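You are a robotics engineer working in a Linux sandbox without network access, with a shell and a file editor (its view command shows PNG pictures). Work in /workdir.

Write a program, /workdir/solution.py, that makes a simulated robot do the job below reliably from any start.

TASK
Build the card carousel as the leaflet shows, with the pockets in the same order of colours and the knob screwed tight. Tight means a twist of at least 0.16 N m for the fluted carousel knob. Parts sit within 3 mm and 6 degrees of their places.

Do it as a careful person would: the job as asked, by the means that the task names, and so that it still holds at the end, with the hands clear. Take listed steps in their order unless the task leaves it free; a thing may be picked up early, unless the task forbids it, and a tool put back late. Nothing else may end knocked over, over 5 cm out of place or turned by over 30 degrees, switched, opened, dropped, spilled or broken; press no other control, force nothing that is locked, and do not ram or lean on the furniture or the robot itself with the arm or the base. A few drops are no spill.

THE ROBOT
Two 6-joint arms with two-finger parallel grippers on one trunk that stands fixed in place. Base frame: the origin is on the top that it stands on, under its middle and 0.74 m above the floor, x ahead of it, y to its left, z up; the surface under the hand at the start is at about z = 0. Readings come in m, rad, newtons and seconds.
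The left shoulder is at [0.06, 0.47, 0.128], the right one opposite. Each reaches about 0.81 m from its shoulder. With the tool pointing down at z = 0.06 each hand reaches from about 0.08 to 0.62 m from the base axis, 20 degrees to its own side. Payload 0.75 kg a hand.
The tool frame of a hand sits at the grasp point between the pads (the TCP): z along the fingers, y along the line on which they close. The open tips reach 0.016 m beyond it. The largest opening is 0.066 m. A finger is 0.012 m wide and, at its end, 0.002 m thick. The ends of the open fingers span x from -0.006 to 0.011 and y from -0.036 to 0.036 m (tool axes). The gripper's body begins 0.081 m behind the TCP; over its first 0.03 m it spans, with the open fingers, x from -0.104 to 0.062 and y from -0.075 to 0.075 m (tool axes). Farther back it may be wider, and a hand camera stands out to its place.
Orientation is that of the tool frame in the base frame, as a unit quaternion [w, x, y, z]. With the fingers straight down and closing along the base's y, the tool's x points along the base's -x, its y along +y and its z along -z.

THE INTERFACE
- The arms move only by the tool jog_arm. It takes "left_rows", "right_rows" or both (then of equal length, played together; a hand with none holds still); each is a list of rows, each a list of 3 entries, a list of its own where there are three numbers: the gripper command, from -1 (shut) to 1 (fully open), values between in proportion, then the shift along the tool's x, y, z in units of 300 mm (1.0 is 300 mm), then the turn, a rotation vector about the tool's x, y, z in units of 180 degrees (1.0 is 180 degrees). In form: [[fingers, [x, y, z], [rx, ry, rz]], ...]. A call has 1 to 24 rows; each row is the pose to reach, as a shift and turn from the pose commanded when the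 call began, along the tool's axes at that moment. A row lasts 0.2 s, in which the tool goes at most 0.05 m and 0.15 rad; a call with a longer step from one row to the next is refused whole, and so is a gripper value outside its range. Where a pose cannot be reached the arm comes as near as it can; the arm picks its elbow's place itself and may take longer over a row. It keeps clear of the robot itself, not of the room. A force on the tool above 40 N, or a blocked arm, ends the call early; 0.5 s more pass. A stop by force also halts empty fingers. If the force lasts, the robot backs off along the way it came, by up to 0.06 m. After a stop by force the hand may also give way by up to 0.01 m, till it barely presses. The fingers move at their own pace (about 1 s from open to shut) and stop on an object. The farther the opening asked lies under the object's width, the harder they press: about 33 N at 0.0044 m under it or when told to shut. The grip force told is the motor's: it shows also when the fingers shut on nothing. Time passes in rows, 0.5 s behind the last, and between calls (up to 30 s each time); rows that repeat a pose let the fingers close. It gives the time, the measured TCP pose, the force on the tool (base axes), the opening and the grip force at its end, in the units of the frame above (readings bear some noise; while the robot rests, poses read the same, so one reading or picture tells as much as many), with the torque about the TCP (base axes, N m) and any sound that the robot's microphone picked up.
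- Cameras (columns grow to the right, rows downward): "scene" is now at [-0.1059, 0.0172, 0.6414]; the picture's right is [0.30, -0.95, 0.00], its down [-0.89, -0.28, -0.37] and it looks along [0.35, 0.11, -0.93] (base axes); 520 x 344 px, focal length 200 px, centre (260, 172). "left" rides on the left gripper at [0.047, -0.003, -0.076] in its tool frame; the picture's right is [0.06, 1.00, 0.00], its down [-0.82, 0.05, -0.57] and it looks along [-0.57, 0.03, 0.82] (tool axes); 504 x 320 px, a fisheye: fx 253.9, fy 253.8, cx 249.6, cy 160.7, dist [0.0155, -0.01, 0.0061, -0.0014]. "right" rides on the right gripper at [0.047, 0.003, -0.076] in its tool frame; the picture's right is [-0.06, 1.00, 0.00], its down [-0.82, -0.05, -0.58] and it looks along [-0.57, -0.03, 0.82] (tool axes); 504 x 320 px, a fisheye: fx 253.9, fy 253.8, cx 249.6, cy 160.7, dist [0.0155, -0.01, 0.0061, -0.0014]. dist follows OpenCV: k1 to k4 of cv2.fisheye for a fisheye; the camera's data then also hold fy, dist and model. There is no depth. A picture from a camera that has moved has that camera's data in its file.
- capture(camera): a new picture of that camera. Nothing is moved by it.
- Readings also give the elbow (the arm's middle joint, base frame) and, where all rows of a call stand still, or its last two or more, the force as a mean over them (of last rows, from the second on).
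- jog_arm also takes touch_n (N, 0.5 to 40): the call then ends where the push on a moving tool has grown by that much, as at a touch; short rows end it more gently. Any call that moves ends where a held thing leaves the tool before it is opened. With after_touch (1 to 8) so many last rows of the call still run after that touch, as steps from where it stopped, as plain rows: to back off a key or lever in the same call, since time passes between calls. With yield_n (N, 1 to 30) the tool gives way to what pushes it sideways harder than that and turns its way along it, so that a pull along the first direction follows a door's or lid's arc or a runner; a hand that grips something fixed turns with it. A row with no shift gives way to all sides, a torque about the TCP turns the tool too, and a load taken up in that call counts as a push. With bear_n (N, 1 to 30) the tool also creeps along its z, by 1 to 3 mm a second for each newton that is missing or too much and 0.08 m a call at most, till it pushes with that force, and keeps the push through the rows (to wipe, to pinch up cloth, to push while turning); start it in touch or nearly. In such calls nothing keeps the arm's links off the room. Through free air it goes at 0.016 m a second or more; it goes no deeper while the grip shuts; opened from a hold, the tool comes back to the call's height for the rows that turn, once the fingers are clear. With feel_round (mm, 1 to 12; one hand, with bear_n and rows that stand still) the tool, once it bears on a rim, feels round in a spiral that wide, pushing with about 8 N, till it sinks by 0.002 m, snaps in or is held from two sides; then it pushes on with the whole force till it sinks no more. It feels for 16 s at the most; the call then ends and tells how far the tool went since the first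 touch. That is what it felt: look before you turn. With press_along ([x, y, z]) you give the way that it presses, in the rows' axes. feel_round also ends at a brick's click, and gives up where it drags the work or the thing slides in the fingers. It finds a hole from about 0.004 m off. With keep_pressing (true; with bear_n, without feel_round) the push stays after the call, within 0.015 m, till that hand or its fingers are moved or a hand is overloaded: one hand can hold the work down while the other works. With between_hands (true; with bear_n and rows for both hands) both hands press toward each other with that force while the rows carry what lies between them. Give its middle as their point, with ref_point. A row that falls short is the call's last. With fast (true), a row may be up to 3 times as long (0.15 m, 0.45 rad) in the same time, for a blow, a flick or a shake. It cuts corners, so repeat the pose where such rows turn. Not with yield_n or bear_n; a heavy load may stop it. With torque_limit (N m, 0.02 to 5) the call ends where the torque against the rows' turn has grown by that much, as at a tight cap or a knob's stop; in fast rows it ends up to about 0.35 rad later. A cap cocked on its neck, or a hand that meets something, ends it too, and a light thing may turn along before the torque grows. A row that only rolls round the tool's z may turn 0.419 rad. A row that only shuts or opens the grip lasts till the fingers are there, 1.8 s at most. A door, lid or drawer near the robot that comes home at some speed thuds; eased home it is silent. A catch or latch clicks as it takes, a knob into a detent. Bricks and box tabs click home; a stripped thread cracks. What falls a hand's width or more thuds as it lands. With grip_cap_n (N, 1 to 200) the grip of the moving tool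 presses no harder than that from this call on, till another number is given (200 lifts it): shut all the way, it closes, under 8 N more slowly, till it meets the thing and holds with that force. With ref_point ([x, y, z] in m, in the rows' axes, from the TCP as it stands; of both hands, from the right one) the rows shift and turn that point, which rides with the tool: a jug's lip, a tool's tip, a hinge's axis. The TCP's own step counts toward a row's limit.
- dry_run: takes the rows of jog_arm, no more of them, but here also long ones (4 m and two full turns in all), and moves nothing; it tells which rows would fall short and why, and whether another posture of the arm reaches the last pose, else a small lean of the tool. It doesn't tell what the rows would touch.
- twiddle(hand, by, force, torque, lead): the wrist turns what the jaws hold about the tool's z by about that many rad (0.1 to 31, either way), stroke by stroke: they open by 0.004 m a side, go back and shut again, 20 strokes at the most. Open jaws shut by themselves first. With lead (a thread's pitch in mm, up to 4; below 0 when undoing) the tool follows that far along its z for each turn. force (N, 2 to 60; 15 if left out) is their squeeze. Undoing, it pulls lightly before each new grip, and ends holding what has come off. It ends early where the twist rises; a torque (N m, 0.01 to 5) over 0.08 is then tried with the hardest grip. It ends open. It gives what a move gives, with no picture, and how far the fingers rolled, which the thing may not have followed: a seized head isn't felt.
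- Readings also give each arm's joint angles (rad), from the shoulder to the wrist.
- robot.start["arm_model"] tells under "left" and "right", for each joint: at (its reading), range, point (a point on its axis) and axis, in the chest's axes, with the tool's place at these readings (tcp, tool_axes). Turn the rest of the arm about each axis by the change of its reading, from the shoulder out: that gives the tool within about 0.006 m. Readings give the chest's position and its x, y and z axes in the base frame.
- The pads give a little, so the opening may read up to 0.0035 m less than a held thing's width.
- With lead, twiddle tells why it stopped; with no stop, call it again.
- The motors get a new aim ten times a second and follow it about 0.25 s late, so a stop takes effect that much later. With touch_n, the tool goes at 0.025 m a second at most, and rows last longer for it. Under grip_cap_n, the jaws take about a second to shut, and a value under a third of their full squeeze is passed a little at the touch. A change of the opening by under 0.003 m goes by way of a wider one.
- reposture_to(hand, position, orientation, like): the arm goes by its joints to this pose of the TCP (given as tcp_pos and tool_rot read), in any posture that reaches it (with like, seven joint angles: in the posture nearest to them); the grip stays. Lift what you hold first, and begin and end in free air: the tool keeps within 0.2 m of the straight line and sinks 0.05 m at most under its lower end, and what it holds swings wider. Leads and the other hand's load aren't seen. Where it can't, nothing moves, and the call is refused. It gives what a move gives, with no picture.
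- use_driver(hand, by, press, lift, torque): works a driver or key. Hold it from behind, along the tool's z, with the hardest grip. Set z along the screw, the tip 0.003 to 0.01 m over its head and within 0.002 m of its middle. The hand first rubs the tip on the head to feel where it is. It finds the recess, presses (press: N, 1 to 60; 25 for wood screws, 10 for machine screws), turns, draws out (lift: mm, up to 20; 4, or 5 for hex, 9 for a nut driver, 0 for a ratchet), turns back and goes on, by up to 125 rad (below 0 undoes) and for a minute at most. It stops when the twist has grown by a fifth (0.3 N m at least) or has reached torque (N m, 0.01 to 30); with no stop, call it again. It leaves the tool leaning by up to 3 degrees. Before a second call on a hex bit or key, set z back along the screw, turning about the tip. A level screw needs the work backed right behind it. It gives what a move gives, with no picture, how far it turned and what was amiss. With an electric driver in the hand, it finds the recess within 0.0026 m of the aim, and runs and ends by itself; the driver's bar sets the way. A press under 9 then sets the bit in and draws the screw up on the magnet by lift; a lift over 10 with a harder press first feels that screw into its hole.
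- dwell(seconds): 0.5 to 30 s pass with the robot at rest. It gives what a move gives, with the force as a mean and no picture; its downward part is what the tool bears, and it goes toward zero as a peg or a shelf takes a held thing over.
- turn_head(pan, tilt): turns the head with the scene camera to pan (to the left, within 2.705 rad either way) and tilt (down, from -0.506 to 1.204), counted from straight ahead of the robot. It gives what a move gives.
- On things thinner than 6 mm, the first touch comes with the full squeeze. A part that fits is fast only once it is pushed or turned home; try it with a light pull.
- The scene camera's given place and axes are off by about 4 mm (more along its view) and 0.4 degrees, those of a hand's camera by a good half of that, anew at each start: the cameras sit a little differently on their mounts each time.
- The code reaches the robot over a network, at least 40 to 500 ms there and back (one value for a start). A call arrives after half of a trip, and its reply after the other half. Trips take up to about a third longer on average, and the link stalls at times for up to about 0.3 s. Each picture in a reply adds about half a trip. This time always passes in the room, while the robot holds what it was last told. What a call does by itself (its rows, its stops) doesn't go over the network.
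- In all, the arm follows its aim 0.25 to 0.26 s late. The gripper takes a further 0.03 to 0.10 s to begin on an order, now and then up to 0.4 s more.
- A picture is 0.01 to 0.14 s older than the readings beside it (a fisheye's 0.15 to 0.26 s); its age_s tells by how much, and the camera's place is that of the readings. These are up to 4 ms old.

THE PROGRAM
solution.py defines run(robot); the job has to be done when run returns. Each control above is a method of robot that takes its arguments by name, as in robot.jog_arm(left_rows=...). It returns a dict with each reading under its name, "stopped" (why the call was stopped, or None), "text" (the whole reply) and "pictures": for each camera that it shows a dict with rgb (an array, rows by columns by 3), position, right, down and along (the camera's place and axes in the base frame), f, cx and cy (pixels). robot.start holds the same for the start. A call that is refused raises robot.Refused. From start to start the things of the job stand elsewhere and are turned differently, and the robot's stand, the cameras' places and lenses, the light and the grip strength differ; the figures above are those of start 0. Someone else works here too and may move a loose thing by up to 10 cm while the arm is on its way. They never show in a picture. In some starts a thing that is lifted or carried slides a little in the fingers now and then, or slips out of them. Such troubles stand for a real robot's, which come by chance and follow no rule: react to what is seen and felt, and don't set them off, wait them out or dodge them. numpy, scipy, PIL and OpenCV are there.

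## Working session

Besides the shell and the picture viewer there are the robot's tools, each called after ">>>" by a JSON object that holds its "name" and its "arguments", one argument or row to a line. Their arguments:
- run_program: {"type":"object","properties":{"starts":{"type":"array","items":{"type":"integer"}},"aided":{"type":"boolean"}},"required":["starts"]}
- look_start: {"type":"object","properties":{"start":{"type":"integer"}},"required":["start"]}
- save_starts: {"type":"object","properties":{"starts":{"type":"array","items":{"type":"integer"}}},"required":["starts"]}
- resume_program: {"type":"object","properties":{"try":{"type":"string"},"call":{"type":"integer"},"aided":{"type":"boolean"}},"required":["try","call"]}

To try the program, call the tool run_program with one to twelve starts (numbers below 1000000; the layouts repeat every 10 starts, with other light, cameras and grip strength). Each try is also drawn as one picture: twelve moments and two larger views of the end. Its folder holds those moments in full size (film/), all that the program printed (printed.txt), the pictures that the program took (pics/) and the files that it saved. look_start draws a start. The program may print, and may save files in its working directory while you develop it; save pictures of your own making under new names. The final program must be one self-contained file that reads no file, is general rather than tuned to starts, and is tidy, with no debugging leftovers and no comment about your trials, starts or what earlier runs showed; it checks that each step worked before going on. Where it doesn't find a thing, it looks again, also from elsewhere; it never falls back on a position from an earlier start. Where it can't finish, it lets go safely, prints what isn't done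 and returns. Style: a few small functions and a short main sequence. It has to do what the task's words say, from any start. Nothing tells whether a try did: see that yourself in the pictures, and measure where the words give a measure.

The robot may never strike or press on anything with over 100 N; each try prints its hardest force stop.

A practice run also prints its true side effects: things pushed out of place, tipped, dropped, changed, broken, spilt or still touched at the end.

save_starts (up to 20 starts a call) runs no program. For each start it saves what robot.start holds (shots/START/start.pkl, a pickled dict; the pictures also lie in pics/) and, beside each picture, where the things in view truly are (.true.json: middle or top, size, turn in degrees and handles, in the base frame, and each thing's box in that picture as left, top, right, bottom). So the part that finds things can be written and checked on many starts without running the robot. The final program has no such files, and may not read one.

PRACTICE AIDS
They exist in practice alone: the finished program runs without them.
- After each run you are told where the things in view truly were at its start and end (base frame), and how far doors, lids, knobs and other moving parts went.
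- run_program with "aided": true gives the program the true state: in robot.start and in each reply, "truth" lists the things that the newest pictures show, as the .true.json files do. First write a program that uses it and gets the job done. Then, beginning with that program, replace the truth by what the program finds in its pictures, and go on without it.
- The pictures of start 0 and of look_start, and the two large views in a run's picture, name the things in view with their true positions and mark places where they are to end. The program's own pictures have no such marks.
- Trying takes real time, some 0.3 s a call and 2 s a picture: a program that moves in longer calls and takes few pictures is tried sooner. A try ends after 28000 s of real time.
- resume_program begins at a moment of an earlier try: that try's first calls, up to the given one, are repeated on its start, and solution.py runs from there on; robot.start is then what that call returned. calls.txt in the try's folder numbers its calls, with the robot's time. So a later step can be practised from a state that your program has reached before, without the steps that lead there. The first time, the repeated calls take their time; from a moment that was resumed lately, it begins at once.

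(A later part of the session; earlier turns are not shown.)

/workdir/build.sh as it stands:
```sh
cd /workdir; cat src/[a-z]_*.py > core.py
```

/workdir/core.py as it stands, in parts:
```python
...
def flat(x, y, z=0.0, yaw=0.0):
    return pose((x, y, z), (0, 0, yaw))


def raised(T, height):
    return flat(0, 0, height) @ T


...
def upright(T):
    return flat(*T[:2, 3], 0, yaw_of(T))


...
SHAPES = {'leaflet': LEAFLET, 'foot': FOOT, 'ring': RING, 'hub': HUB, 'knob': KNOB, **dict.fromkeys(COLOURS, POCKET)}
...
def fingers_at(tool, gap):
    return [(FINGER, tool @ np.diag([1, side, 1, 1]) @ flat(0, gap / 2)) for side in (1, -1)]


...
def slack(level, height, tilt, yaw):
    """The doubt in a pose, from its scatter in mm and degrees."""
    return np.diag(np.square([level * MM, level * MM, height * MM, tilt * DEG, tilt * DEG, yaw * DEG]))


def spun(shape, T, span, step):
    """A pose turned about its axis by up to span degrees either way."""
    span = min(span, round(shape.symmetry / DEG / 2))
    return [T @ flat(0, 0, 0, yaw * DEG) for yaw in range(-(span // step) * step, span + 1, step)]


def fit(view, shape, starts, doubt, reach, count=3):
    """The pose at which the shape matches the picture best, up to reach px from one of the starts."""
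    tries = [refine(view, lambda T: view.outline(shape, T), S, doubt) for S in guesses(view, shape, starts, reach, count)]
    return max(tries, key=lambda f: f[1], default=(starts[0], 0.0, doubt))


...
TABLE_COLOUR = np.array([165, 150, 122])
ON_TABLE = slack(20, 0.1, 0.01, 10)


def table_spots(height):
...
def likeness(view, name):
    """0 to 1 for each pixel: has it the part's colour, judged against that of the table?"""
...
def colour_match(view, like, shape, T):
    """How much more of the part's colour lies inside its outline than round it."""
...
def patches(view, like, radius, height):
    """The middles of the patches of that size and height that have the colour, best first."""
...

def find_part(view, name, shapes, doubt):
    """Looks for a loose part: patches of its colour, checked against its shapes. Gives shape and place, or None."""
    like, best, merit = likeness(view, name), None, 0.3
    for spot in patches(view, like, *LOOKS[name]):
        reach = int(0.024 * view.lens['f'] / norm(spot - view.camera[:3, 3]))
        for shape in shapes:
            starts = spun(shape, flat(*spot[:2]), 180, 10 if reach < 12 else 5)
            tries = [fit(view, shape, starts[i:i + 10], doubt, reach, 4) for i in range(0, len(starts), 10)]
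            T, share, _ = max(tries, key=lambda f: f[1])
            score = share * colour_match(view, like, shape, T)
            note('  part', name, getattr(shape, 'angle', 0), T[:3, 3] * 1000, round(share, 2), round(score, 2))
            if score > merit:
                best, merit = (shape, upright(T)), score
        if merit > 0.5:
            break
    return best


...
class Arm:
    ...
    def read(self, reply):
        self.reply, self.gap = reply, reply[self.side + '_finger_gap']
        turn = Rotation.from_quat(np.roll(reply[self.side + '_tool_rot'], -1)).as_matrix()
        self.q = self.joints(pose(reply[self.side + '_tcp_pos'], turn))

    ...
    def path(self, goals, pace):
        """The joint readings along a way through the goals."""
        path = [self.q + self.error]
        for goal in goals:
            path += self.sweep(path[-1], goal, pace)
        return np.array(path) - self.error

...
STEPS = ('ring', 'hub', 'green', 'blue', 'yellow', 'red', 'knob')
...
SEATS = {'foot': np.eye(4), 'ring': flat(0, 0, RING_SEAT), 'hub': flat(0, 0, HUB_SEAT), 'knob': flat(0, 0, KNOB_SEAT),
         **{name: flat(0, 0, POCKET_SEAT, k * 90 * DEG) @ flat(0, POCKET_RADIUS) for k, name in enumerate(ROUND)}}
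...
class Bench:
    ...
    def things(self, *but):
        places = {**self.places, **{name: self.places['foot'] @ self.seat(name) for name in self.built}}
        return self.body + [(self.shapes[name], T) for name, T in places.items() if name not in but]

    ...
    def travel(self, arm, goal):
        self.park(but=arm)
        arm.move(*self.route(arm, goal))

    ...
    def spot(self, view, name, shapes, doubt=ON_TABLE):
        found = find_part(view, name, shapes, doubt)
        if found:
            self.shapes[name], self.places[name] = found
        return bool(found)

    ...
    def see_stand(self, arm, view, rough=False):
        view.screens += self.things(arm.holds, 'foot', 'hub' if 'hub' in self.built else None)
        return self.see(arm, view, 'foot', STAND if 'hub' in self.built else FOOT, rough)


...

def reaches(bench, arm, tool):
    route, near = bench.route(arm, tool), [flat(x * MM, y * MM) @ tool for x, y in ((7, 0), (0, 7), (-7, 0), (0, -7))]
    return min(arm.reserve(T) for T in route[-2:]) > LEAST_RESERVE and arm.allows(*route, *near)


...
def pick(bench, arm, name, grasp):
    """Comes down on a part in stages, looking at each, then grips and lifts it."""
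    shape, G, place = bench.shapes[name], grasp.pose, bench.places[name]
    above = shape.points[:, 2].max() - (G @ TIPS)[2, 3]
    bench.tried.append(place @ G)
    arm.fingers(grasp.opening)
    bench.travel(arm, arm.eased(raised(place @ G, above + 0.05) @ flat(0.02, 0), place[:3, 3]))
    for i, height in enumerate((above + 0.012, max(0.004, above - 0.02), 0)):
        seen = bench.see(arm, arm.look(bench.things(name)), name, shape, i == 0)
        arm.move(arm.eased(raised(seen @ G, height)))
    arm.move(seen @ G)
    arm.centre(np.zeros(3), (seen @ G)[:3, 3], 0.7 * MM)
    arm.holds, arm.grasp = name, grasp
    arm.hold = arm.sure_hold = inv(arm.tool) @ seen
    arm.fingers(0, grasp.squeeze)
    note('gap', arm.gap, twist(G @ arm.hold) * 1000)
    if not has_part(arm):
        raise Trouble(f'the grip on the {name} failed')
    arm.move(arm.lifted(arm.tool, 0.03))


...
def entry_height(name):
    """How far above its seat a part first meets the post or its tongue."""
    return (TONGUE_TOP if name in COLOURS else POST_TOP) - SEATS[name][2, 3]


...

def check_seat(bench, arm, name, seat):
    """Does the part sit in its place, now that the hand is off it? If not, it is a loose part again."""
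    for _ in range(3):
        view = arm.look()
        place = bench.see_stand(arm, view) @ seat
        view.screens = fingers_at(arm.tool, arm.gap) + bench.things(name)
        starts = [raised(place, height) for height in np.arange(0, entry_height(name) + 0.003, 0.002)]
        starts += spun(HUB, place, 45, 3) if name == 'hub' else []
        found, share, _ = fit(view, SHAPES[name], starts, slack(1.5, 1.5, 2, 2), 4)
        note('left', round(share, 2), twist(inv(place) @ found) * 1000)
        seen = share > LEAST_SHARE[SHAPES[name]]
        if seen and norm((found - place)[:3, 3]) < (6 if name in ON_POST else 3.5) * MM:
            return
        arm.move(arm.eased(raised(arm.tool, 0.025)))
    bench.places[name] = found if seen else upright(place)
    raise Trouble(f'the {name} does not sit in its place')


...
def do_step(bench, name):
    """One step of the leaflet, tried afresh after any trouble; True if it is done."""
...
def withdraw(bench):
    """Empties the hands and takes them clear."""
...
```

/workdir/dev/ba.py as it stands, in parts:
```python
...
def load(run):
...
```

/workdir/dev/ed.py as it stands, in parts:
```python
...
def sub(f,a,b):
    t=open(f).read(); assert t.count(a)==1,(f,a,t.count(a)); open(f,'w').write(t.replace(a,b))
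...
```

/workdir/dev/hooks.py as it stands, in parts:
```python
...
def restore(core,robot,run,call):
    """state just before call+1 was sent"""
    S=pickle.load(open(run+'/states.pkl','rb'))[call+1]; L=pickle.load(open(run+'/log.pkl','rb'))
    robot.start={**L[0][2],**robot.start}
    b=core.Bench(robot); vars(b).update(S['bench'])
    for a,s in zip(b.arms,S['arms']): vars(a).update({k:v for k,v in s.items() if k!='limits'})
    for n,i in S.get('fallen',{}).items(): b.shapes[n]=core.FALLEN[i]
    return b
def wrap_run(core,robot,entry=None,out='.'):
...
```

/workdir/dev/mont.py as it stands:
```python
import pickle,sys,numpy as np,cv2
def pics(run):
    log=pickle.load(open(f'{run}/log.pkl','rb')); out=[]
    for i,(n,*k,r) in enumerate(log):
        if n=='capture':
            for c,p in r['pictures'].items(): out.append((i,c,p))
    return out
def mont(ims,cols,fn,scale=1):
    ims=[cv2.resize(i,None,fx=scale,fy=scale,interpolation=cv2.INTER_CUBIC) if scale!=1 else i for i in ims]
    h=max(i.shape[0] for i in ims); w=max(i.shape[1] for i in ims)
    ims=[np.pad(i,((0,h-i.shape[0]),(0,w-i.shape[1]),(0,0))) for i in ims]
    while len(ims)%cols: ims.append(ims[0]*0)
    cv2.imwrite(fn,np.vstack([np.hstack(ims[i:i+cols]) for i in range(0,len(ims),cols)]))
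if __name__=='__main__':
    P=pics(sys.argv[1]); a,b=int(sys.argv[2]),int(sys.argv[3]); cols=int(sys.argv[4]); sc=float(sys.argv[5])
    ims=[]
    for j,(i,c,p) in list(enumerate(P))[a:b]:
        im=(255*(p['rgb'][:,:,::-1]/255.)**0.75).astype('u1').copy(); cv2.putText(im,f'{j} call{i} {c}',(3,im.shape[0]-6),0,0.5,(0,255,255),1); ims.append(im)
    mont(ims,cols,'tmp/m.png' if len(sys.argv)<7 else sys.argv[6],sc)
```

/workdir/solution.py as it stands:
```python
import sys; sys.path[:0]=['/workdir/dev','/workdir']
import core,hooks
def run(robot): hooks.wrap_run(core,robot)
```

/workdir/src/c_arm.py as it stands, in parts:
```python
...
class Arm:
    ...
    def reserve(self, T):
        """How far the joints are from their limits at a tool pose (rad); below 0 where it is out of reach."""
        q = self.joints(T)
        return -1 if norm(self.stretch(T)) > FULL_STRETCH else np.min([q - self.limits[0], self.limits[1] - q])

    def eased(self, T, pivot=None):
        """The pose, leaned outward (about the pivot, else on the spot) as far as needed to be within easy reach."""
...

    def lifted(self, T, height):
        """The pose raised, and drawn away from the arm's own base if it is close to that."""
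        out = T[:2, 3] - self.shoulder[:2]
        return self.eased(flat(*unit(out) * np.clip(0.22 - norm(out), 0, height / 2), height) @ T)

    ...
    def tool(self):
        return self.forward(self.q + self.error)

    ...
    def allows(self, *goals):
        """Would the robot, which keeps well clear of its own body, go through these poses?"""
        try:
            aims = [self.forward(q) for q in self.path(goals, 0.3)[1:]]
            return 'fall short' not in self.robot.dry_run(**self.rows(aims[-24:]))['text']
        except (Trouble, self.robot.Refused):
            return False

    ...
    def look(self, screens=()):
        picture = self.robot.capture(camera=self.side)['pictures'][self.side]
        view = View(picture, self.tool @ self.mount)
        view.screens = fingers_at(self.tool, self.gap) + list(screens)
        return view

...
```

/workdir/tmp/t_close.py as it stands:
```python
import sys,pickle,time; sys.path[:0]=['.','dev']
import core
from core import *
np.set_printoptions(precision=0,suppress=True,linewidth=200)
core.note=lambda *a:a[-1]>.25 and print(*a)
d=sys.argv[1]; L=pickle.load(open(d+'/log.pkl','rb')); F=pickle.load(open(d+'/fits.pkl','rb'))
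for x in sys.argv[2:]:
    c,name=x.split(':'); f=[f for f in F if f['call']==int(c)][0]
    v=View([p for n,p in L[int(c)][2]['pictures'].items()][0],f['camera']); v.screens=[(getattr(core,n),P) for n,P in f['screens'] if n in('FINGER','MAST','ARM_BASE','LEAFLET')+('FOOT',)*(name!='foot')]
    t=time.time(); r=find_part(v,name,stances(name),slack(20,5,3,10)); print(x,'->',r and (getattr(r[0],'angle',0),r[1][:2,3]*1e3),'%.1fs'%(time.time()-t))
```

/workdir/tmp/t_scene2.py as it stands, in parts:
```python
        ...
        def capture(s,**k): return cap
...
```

```bash
cd /workdir; python - <<'P'
import pickle,numpy as np
F=pickle.load(open('runs/042_start35/fits.pkl','rb'))
for f in F:
    if 60<f['call']<150: print(f['call'],f['shape'],round(f['share'],2),(f['T'][:3,3]*1e3).round(1),f['args'])
P
grep -n -A14 "TROUBLE" runs/042_start35/notes.txt | cut -c1-150; python dev/show.py runs/042_start35 c112,115 2 1.7
```

```text
68 RIM 1.0 [220.4  10.6  -1.9] ((45, 5), {})
70 RIM 1.0 [ 2.08e+02 -4.00e-01  2.00e-01] ((6, 2), {})
74 HUB 0.8 [  4.5 149.9   2.2] ((45, 5), {})
76 HUB 0.76 [  4.9 150.9   0.2] ((6, 2), {})
78 HUB 0.76 [  4.6 151.5  -0.2] ((6, 2), {})
83 HUB 0.83 [  5.9 151.8  30.1] ((1,), {})
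83 HUB 0.83 [  5.9 151.8  30.2] ((4, 2), {})
86 HUB 0.82 [207.9  -0.4 153.5] ((1,), {})
86 HUB 0.43 [207.9   1.6 154.8] ((4, 2), {})
86 RIM 1.0 [207.8  -0.3  -0. ] ((45, 5), {})
88 HUB 0.79 [207.9  -0.5 124.8] ((1,), {})
88 HUB 0.78 [207.9  -0.5 124.7] ((4, 2), {})
88 RIM 1.0 [208.1  -1.6   0. ] ((6, 2), {})
93 HUB 0.8 [208.4  -1.1 116.7] ((1,), {})
93 HUB 0.8 [208.4  -1.1 116.6] ((4, 2), {})
93 RIM 1.0 [207.9  -0.6  -0. ] ((6, 2), {})
98 HUB 0.79 [207.6  -0.8 116.9] ((1,), {})
98 HUB 0.79 [207.6  -0.8 116.9] ((4, 2), {})
98 RIM 1.0 [207.9  -1.2  -0. ] ((6, 2), {})
100 HUB 0.8 [206.7  -1.4 108.9] ((1,), {})
100 HUB 0.79 [206.7  -1.4 108.8] ((4, 2), {})
100 RIM 1.0 [ 2.08e+02 -1.00e+00  1.00e-01] ((6, 2), {})
112 RIM 0.69 [ 2.083e+02 -1.200e+00  1.000e-01] ((6, 2), {})
112 RIM 0.69 [208.3  -1.4  -0. ] ((45, 5), {})
121 HUB 0.82 [218.2   3.7  31.4] ((45, 5), {})
123 HUB 0.77 [221.9   1.   31.1] ((6, 2), {})
125 HUB 0.73 [2.24e+02 1.00e-01 3.10e+01] ((6, 2), {})
130 HUB 0.75 [224.1   0.9  60.1] ((1,), {})
130 HUB 0.76 [224.    0.9  60. ] ((4, 2), {})
132 HUB 0.79 [200.9   3.9 158. ] ((1,), {})
132 HUB 0.78 [200.9   3.9 158. ] ((4, 2), {})
132 RIM 1.0 [217.8   3.4  -0. ] ((45, 5), {})
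134 HUB 0.79 [217.4   2.3 126.9] ((1,), {})
134 HUB 0.79 [217.4   2.3 126.8] ((4, 2), {})
134 RIM 1.0 [2.173e+02 3.700e+00 1.000e-01] ((6, 2), {})
138 HUB 0.77 [217.7   3.5 118.2] ((1,), {})
138 HUB 0.77 [217.7   3.5 118.2] ((4, 2), {})
138 RIM 1.0 [2.174e+02 4.000e+00 1.000e-01] ((6, 2), {})
140 HUB 0.76 [217.4   2.9 105.3] ((1,), {})
140 HUB 0.76 [217.4   2.9 105.3] ((4, 2), {})
140 RIM 1.0 [ 2.173e+02  3.700e+00 -1.000e-01] ((6, 2), {})
64:TROUBLE 113 the foot is not where it was
65-carousel 6 0.85
66-  part red 0 [  96.3 -263.7   -0. ] 0.85 0.81
67-  part yellow 0 [230.6 371.   -0. ] 0.9 0.83
68-  part green 0 [ 153.7 -140.2   -0. ] 0.85 0.72
69-  part blue 0 [174.7 172.2  -0. ] 0.88 0.84
70-  part knob 0 [ 34.4 -96.9   0. ] 0.97 0.84
71-== hub 116
72-gap 0.0232 [ 0.5 -0.5 -0.9 -0.1 -2.  -0.2]
73-  hold 0.76 [ 0.4  0.1  1.  -0.2 -0.2  0.1]
74-  hold 0.79 [ 0.4 -0.   0.9 -0.3 -0.2  0.2]
75-  hold 0.79 [ 0.3  0.   0.8 -0.3 -0.1  0.1]
76-  hold 0.77 [ 0.3  0.   0.9 -0.3 -0.1  0.1]
77-lined up [-0.1 -0.6  4.1] [-0. -0. -0.]
78-  lag -2.6
98 pictures
```

View /workdir/tmp/m.png

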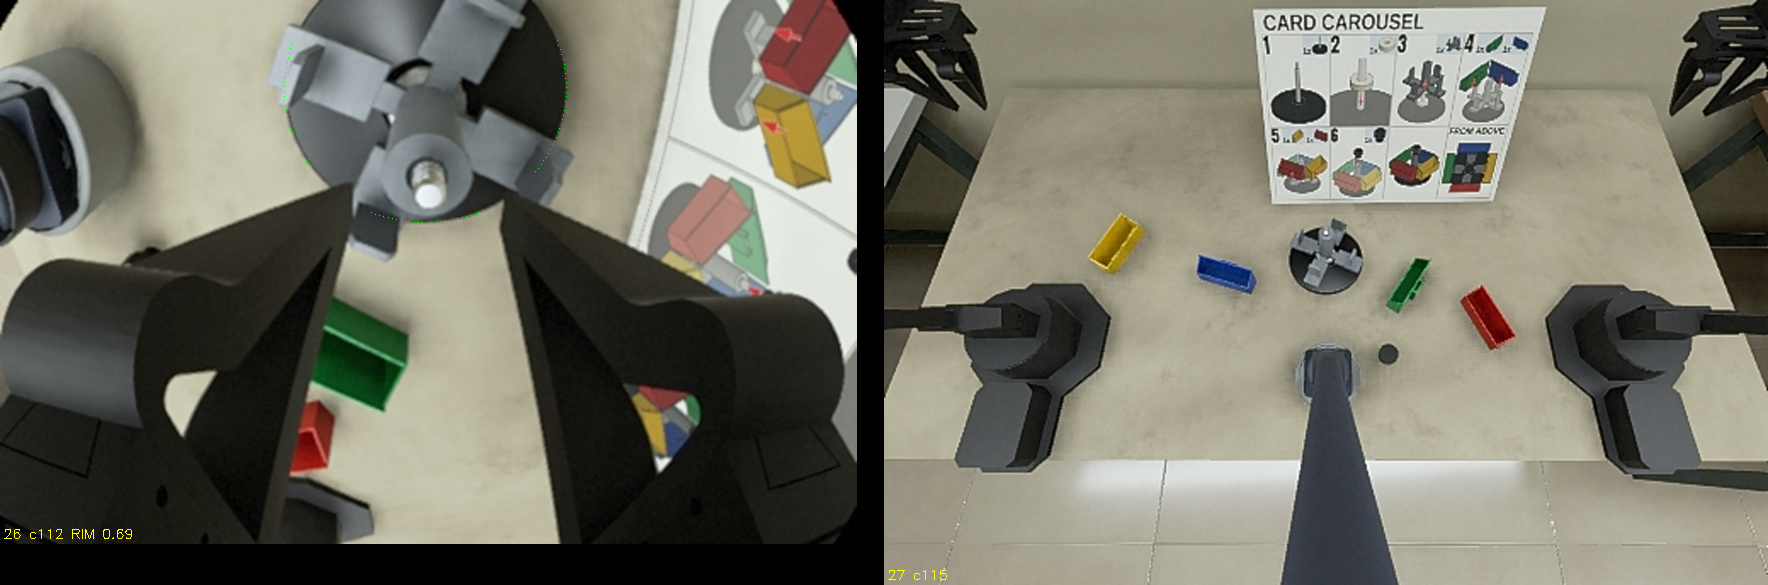

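```bash
cd /workdir; cat > tmp/t_rank.py <<'P'
import glob,re,numpy as np
pat=re.compile(r'\s+part (\w+) (-?\d+) \[(.*)\] (-?[\d.]+) (-?[\d.]+)')
for d in sorted(glob.glob('runs/03[3-9]*')+glob.glob('runs/04*')):
    try: t=open(d+'/notes.txt').read().split('\n')
    except: continue
    grp=[]
    def flush():
        c=[g for g in grp if g[4]>0.3]
        if len({g[1] for g in c})>1:
            a=max(c,key=lambda g:g[4]); b=max(c,key=lambda g:g[4]*g[3]**2)
            print(d[5:],'CHANGE' if a!=b else '      ',[(g[0],g[1],g[3],g[4]) for g in c])
    for l in t:
        m=pat.match(l)
        g=m and (m[1],int(m[2]),np.array(m[3].split(),float).round().tolist(),float(m[4]),float(m[5]))
        if grp and (not g or g[0]!=grp[-1][0] or np.hypot(g[2][0]-grp[-1][2][0],g[2][1]-grp[-1][2][1])>45 or g[1] in [x[1] for x in grp]): flush(); grp=[]
        if g: grp.append(g)
P
python tmp/t_rank.py | cut -c1-190
```

```text
033_start55        [('green', -90, 0.94, 0.82), ('green', 90, 0.75, 0.59)]
033_start55        [('green', -90, 0.92, 0.77), ('green', 90, 0.63, 0.49)]
033_start55        [('blue', -90, 0.91, 0.79), ('blue', 90, 0.58, 0.44)]
033_start55        [('blue', -90, 0.9, 0.82), ('blue', 90, 0.45, 0.32)]
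033_start55        [('knob', 0, 0.88, 0.61), ('knob', 180, 0.85, 0.5)]
034_start55        [('green', -90, 0.94, 0.87), ('green', 90, 0.75, 0.64)]
034_start55        [('green', -90, 0.94, 0.87), ('green', 90, 0.75, 0.64)]
034_start55        [('knob', 0, 0.62, 0.47), ('knob', 69, 0.71, 0.57), ('knob', 180, 0.79, 0.59)]
034_start55        [('green', -90, 0.94, 0.88), ('green', 90, 0.74, 0.64)]
034_start55 CHANGE [('knob', 0, 0.59, 0.43), ('knob', 69, 0.7, 0.56), ('knob', 180, 0.77, 0.56)]
034_start55        [('green', -90, 0.93, 0.87), ('green', 90, 0.75, 0.64)]
034_start55        [('knob', 0, 0.64, 0.48), ('knob', 69, 0.73, 0.59), ('knob', 180, 0.82, 0.62)]
034_start55        [('green', -90, 0.94, 0.87), ('green', 90, 0.75, 0.64)]
034_start55        [('blue', -90, 0.9, 0.84), ('blue', 90, 0.57, 0.48)]
035_start56        [('green', -90, 0.5, 0.44), ('green', 90, 0.73, 0.71)]
035_start56        [('green', -90, 0.51, 0.41), ('green', 90, 0.95, 0.91)]
035_start56        [('green', 0, 0.71, 0.63), ('green', -90, 0.44, 0.31)]
035_start56        [('knob', 69, 0.64, 0.38), ('knob', 180, 0.87, 0.57)]
035_start56        [('knob', 69, 0.66, 0.42), ('knob', 180, 0.9, 0.6)]
035_start56        [('knob', 0, 0.55, 0.36), ('knob', 69, 0.68, 0.42), ('knob', 180, 0.87, 0.56)]
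036_start47        [('knob', 0, 0.9, 0.55), ('knob', 69, 0.54, 0.32)]
038_start55        [('green', -90, 0.94, 0.87), ('green', 90, 0.75, 0.64)]
038_start55        [('green', -90, 0.94, 0.87), ('green', 90, 0.74, 0.64)]
038_start55        [('knob', 0, 0.64, 0.47), ('knob', 69, 0.7, 0.54), ('knob', 180, 0.8, 0.57)]
038_start55        [('green', -90, 0.94, 0.88), ('green', 90, 0.75, 0.64)]
038_start55        [('knob', 0, 0.61, 0.36), ('knob', 69, 0.56, 0.33), ('knob', 180, 0.78, 0.47)]
038_start55        [('green', -90, 0.94, 0.88), ('green', 90, 0.75, 0.64)]
038_start55        [('knob', 0, 0.57, 0.39), ('knob', 69, 0.61, 0.43), ('knob', 180, 0.54, 0.35)]
038_start55        [('green', -90, 0.94, 0.88), ('green', 90, 0.75, 0.64)]
038_start55        [('knob', 0, 0.62, 0.42), ('knob', 69, 0.57, 0.41), ('knob', 180, 0.52, 0.35)]
038_start55        [('green', -90, 0.94, 0.87), ('green', 90, 0.75, 0.64)]
039_start50        [('ring', 0, 0.94, 0.63), ('ring', 90, 0.67, 0.56)]
040_start55        [('green', -90, 0.94, 0.87), ('green', 90, 0.75, 0.64)]
040_start55        [('blue', -90, 0.91, 0.84), ('blue', 90, 0.57, 0.48)]
040_start55        [('green', -90, 0.94, 0.87), ('green', 90, 0.75, 0.64)]
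040_start55        [('blue', -90, 0.91, 0.84), ('blue', 90, 0.57, 0.48)]
040_start55        [('knob', 0, 0.61, 0.44), ('knob', 69, 0.71, 0.54), ('knob', 90, 0.69, 0.51), ('knob', 180, 0.79, 0.55)]
040_start55        [('green', -90, 0.94, 0.87), ('green', 90, 0.75, 0.64)]
040_start55        [('blue', -90, 0.91, 0.84), ('blue', 90, 0.57, 0.47)]
040_start55        [('knob', 0, 0.6, 0.36), ('knob', 180, 0.8, 0.49)]
040_start55        [('green', -90, 0.94, 0.87), ('green', 90, 0.75, 0.64)]
040_start55        [('blue', -90, 0.91, 0.84), ('blue', 90, 0.57, 0.48)]
040_start55        [('green', -90, 0.94, 0.88), ('green', 90, 0.75, 0.64)]
040_start55        [('blue', -90, 0.91, 0.84), ('blue', 90, 0.58, 0.49)]
040_start55        [('green', -90, 0.94, 0.87), ('green', 90, 0.75, 0.64)]
040_start55        [('blue', -90, 0.91, 0.84), ('blue', 90, 0.58, 0.49)]
040_start55        [('knob', 69, 0.59, 0.34), ('knob', 90, 0.84, 0.49)]
040_start55        [('green', -90, 0.94, 0.87), ('green', 90, 0.74, 0.63)]
040_start55        [('blue', -90, 0.91, 0.84), ('blue', 90, 0.57, 0.48)]
040_start55        [('green', -90, 0.94, 0.87), ('green', 90, 0.75, 0.64)]
040_start55        [('blue', -90, 0.91, 0.84), ('blue', 90, 0.58, 0.49)]
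042_start41        [('red', 0, 0.84, 0.82), ('red', -90, 0.54, 0.41), ('red', 90, 0.49, 0.39)]
042_start43 CHANGE [('ring', 0, 0.85, 0.53), ('ring', 90, 0.68, 0.55)]
042_start43 CHANGE [('ring', 0, 0.84, 0.54), ('ring', 90, 0.72, 0.56)]
042_start43 CHANGE [('ring', 0, 0.83, 0.53), ('ring', 90, 0.71, 0.57)]
042_start43 CHANGE [('ring', 0, 0.84, 0.52), ('ring', 90, 0.68, 0.55)]
042_start43 CHANGE [('ring', 0, 0.83, 0.54), ('ring', 90, 0.75, 0.6)]
042_start43        [('ring', 0, 0.8, 0.51), ('ring', 90, 0.74, 0.6)]
042_start43        [('ring', 0, 0.82, 0.51), ('ring', 90, 0.63, 0.5)]
042_start43        [('ring', 0, 0.76, 0.47), ('ring', 90, 0.73, 0.57)]
042_start43        [('ring', 0, 0.83, 0.58), ('ring', 90, 0.71, 0.57)]
042_start43        [('ring', 0, 0.88, 0.61), ('ring', 90, 0.66, 0.54)]
042_start43        [('ring', 0, 0.88, 0.61), ('ring', 90, 0.74, 0.59)]
042_start43        [('ring', 0, 0.87, 0.6), ('ring', 90, 0.74, 0.59)]
042_start43        [('ring', 0, 0.89, 0.63), ('ring', 90, 0.72, 0.6)]
042_start49        [('ring', 0, 0.91, 0.61), ('ring', 90, 0.65, 0.51)]
042_start53        [('green', 0, 0.87, 0.85), ('green', 90, 0.51, 0.41)]
```

```bash
cd /workdir; cp -r src tmp/src_042; cat dev/ed.py; cat > tmp/e10.py <<'P'
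from ed import *
t=open(B).read(); i=t.index('def find_part(')
open(B,'w').write(t[:i]+'''def fit_near(view, like, shape, spot, doubt):
    """Fits a shape that stands near a spot, turned any way."""
    reach = int(0.024 * view.lens['f'] / norm(spot - view.camera[:3, 3]))
    starts = spun(shape, flat(*spot[:2]), 180, 10 if reach < 12 else 5)
    tries = [fit(view, shape, starts[i:i + 10], doubt, reach, 4) for i in range(0, len(starts), 10)]
    T, share, _ = max(tries, key=lambda f: f[1])
    note('  part', getattr(shape, 'angle', 0), T[:3, 3] * 1000, round(share, 2), round(share * colour_match(view, like, shape, T), 2))
    return Find(shape, upright(T), share, share * colour_match(view, like, shape, T))


def find_part(view, name, shapes, doubt):
    """Looks for a loose part: colour and edges tell which patch it is, the edges alone which of its shapes it has."""
    like, finds = likeness(view, name), []
    note('find', name)
    for spot in patches(view, like, *LOOKS[name]):
        fits = [fit_near(view, like, shape, spot, doubt) for shape in shapes]
        finds += sorted((find for find in fits if find.score > 0.3), key=lambda find: find.share)[-1:]
        if any(find.score > 0.5 for find in finds):
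            break
    return max(finds, key=lambda find: find.score, default=None)
''')
sub(B,"ON_TABLE = slack(20, 0.1, 0.01, 10)\n","ON_TABLE = slack(20, 0.1, 0.01, 10)\nFind = namedtuple('Find', 'shape place share score')\n")
sub(D,"self.shapes[name], self.places[name] = found\n","self.shapes[name], self.places[name] = found.shape, found.place\n")
sub(C,'''    def lifted(self, T, height):''','''    def lifted(self, T, height, pivot=None):''')
sub(C,'''height / 2), height) @ T)''','''height / 2), height) @ T, pivot)''')
sub(J,'''def reaches(bench, arm, tool):
    route, near = bench.route(arm, tool), [flat(x * MM, y * MM) @ tool for x, y in ((7, 0), (0, 7), (-7, 0), (0, -7))]
    return min(arm.reserve(T) for T in route[-2:]) > LEAST_RESERVE and arm.allows(*route, *near)
''','''def hover(arm, tool, height):
    """A pose over a grasp from which the hand's camera has a good view of the part."""
    return arm.lifted(tool @ flat(0.02, 0), height, tool[:3, 3])


def reaches(bench, arm, tool):
    """Can the arm come down to a pose, with a little to spare on all sides?"""
    way = bench.route(arm, hover(arm, tool, 0.06)) + [arm.eased(raised(tool, 0.03)), tool]
    near = [flat(x * MM, y * MM) @ tool for x, y in ((7, 0), (0, 7), (-7, 0), (0, -7))]
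    return min(arm.reserve(T) for T in way[-4:]) > LEAST_RESERVE and arm.allows(*way, *near)
''')
sub(J,"bench.travel(arm, arm.eased(raised(place @ G, above + 0.05) @ flat(0.02, 0), place[:3, 3]))","bench.travel(arm, hover(arm, place @ G, above + 0.05))")
sub(J,'''def check_seat(bench, arm, name, seat):
    """Does the part sit in its place, now that the hand is off it? If not, it is a loose part again."""
    for _ in range(3):
        view = arm.look()
        place = bench.see_stand(arm, view) @ seat
        view.screens = fingers_at(arm.tool, arm.gap) + bench.things(name)
        starts = [raised(place, height) for height in np.arange(0, entry_height(name) + 0.003, 0.002)]
        starts += spun(HUB, place, 45, 3) if name == 'hub' else []
        found, share, _ = fit(view, SHAPES[name], starts, slack(1.5, 1.5, 2, 2), 4)
''','''def fit_on_seat(bench, view, name, place):
    """Fits a part anywhere on its way down to its place; the hub may have spun there."""
    starts = [raised(place, height) for height in np.arange(0, entry_height(name) + 0.003, 0.002)]
    starts += spun(HUB, place, 45, 3) if name == 'hub' else []
    view = copy.copy(view)
    view.screens = view.screens[:2] + bench.things(name)
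    return fit(view, SHAPES[name], starts, slack(1.5, 1.5, 2, 2), 4)


def check_seat(bench, arm, name, seat):
    """Does the part sit in its place, now that the hand is off it? If not, it is a loose part again."""
    for _ in range(3):
        view = arm.look()
        if name == 'hub':
            bench.places[name] = fit_on_seat(bench, view, name, bench.places['foot'] @ seat)[0]
        place = bench.see_stand(arm, view) @ seat
        found, share, _ = fit_on_seat(bench, view, name, place)
''')
P
grep -n "def locate" -A22 src/c_arm.py | head -5; sed -n 1,30p dev/ed.py
```

```text
A,B,C,D,J=['/workdir/src/%s.py'%n for n in('a_geometry','b_vision','c_arm','d_bench','e_job')]
def sub(f,a,b):
    t=open(f).read(); assert t.count(a)==1,(f,a,t.count(a)); open(f,'w').write(t.replace(a,b))
def between(f,a,b,new):
    t=open(f).read(); i=t.index(a); j=t.index(b,i) if b else len(t); open(f,'w').write(t[:i]+new+t[j:])
171:    def locate(self, view, shape, T, wide):
172-        """Fits a standing shape; None if it isn't there. Its seeming tilt and height tell how wrong the joints read."""
173-        tool, q = self.tool, self.q + self.error
174-        J = np.array([twist(inv(T) @ self.forward(q + d) @ inv(tool) @ T) for d in 1e-6 * np.eye(6)]).T * 1e6
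175-        doubt = slack(15 if wide else 4, *((0.3, 0.05) if on_table(T) else (4, 4)), 3) + J @ self.error_doubt @ J.T
A,B,C,D,J=['/workdir/src/%s.py'%n for n in('a_geometry','b_vision','c_arm','d_bench','e_job')]
def sub(f,a,b):
    t=open(f).read(); assert t.count(a)==1,(f,a,t.count(a)); open(f,'w').write(t.replace(a,b))
def between(f,a,b,new):
    t=open(f).read(); i=t.index(a); j=t.index(b,i) if b else len(t); open(f,'w').write(t[:i]+new+t[j:])
```

```bash
cd /workdir; python - <<'P'
t=open('tmp/e10.py').read()
t=t.replace('''def fit_on_seat(bench, view, name, place):''','''def fit_on_seat(bench, arm, picture, name, place):''')
t=t.replace('''    view = copy.copy(view)
    view.screens = view.screens[:2] + bench.things(name)
    return fit(view, SHAPES[name], starts, slack(1.5, 1.5, 2, 2), 4)''','''    return fit(arm.look(bench.things(name), picture), SHAPES[name], starts, slack(1.5, 1.5, 2, 2), 4)''')
t=t.replace("fit_on_seat(bench, view, name,","fit_on_seat(bench, arm, view.lens, name,")
t+='''
sub(C,"""    def look(self, screens=()):
        picture = self.robot.capture(camera=self.side)['pictures'][self.side]
""","""    def look(self, screens=(), picture=None):
        \\"\\"\\"The view of the hand's camera, in a new picture or in one just taken.\\"\\"\\"
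        picture = picture or self.robot.capture(camera=self.side)['pictures'][self.side]
""")
'''
open('tmp/e10.py','w').write(t)
P
PYTHONPATH=dev python tmp/e10.py && sh build.sh && sed -i 's/core.note=lambda \*a:a\[-1\]>.25 and print(\*a)/core.note=lambda *a:len(a)>2 and a[-1]>.25 and print(*a)/' tmp/t_close.py && python tmp/t_close.py runs/042_start43 47:ring 86:ring
cat > dev/resume.py <<'P'
"""resume wrapper: picks the case by robot time, restores the state, runs the remaining steps (or only STEPS[:n])"""
import sys; sys.path[:0]=['/workdir/dev','/workdir']
import core,hooks,pickle
CASES=[('042_start43',41,('ring',)),('042_start35',111,())]
def entry(robot):
    T={c:pickle.load(open('/workdir/runs/%s/log.pkl'%c[0],'rb')) for c in CASES}
    tm=lambda c:[r['t'] for n,k,r in T[c][:c[1]+1] if 't' in r][-1]
    RUN,CALL,NAMES=min(CASES,key=lambda c:abs(tm(c)-robot.start['t']))
    b=hooks.restore(core,robot,'/workdir/runs/'+RUN,CALL)
    for a in b.arms: a.read(robot.start)
    if not NAMES:
        core.check_seat(b,b.arms[0],'hub',core.SEATS['hub']); core.print('seat ok')
    for name in NAMES: core.print(name,core.do_step(b,name))
    core.withdraw(b)
def run(robot): hooks.wrap_run(core,robot,entry)
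P
cp dev/resume.py solution.py; sed -n 38,44p runs/042_start43/calls.txt | cut -c1-150; sed -n 108,114p runs/042_start35/calls.txt | cut -c1-150
```

```text
  part 0 [ 167. -394.    3.] 0.85 0.52
  part 90 [ 164. -392.   -2.] 0.68 0.56
47:ring -> (0, array([ 167., -394.])) 0.8s
  part 0 [ 167. -393.    3.] 0.86 0.53
86:ring -> (0, array([ 167., -393.])) 0.8s
38 92.5 s jog_arm
39 92.8 s capture
40 98.6 s jog_arm
41 99.0 s capture
42 105.6 s dry_run
43 107.3 s jog_arm
44 112.9 s jog_arm
108 228.7 s jog_arm
109 230.4 s jog_arm
110 232.2 s jog_arm
111 234.2 s jog_arm
112 234.6 s capture
113 241.2 s jog_arm
114 245.8 s jog_arm
```

>>> {"name": "resume_program", "arguments": {
  "try": "042_start43",
  "call": 41
}}

```text
start 43: the program ran to its end; ended at 616 s after 348 calls; force stops 0; side effects: none; picture: runs/043_start43/film.png
truly, at the start (base frame, m): carousel foot middle [0.186, 0.058, 0.057], turned -10.0 degrees; white thrust ring middle [0.204, -0.337, 0.004], turned -40.0 degrees; grey carousel hub middle [0.064, 0.304, 0.035], turned -61.0 degrees; red card pocket middle [0.202, -0.136, 0.025], turned 105.0 degrees; yellow card pocket middle [0.191, 0.298, 0.025], turned -92.0 degrees; blue card pocket middle [0.348, 0.278, 0.025], turned -90.0 degrees; green card pocket middle [0.057, -0.328, 0.025], turned -167.0 degrees; fluted carousel knob middle [0.05, -0.117, 0.014], turned -1.0 degrees
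truly, at the end (base frame, m): carousel foot middle [0.188, 0.018, 0.057], turned -9.0 degrees; white thrust ring middle [0.189, 0.018, 0.026], turned -38.0 degrees; grey carousel hub middle [0.064, 0.304, 0.035], turned -61.0 degrees; red card pocket middle [0.202, -0.136, 0.025], turned 105.0 degrees; yellow card pocket middle [0.191, 0.298, 0.025], turned -92.0 degrees; blue card pocket middle [0.348, 0.278, 0.025], turned -90.0 degrees; green card pocket middle [0.071, -0.27, 0.025], turned 42.0 degrees; fluted carousel knob middle [0.05, -0.117, 0.014], turned -1.0 degrees
TROUBLE 267 no grasp suits the ring
ring True
```

>>> {"name": "resume_program", "arguments": {
  "try": "042_start35",
  "call": 111
}}

```text
start 35: the program ran to its end; ended at 248 s after 3 calls; force stops 0; side effects: none; picture: runs/044_start35/film.png
truly, at the start (base frame, m): carousel foot middle [0.21, 0.004, 0.057], turned -179.0 degrees; white thrust ring middle [0.242, -0.209, 0.004], turned 31.0 degrees; grey carousel hub middle [0.006, 0.154, 0.035], turned 143.0 degrees; red card pocket middle [0.098, -0.263, 0.025], turned -155.0 degrees; yellow card pocket middle [0.232, 0.374, 0.025], turned -24.0 degrees; blue card pocket middle [0.176, 0.174, 0.025], turned -107.0 degrees; green card pocket middle [0.155, -0.139, 0.025], turned 146.0 degrees; fluted carousel knob middle [0.036, -0.096, 0.014], turned -9.0 degrees
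truly, at the end (base frame, m): carousel foot middle [0.21, 0.004, 0.057], turned -179.0 degrees; white thrust ring middle [0.211, 0.004, 0.026], turned 10.0 degrees; grey carousel hub middle [0.21, 0.003, 0.066], turned -114.0 degrees; red card pocket middle [0.098, -0.263, 0.025], turned -155.0 degrees; yellow card pocket middle [0.232, 0.374, 0.025], turned -24.0 degrees; blue card pocket middle [0.176, 0.174, 0.025], turned -107.0 degrees; green card pocket middle [0.155, -0.139, 0.025], turned 146.0 degrees; fluted carousel knob middle [0.036, -0.096, 0.014], turned -9.0 degrees; leaflet middle [0.429, -0.102, 0.133], turned -89.0 degrees
seat ok
```

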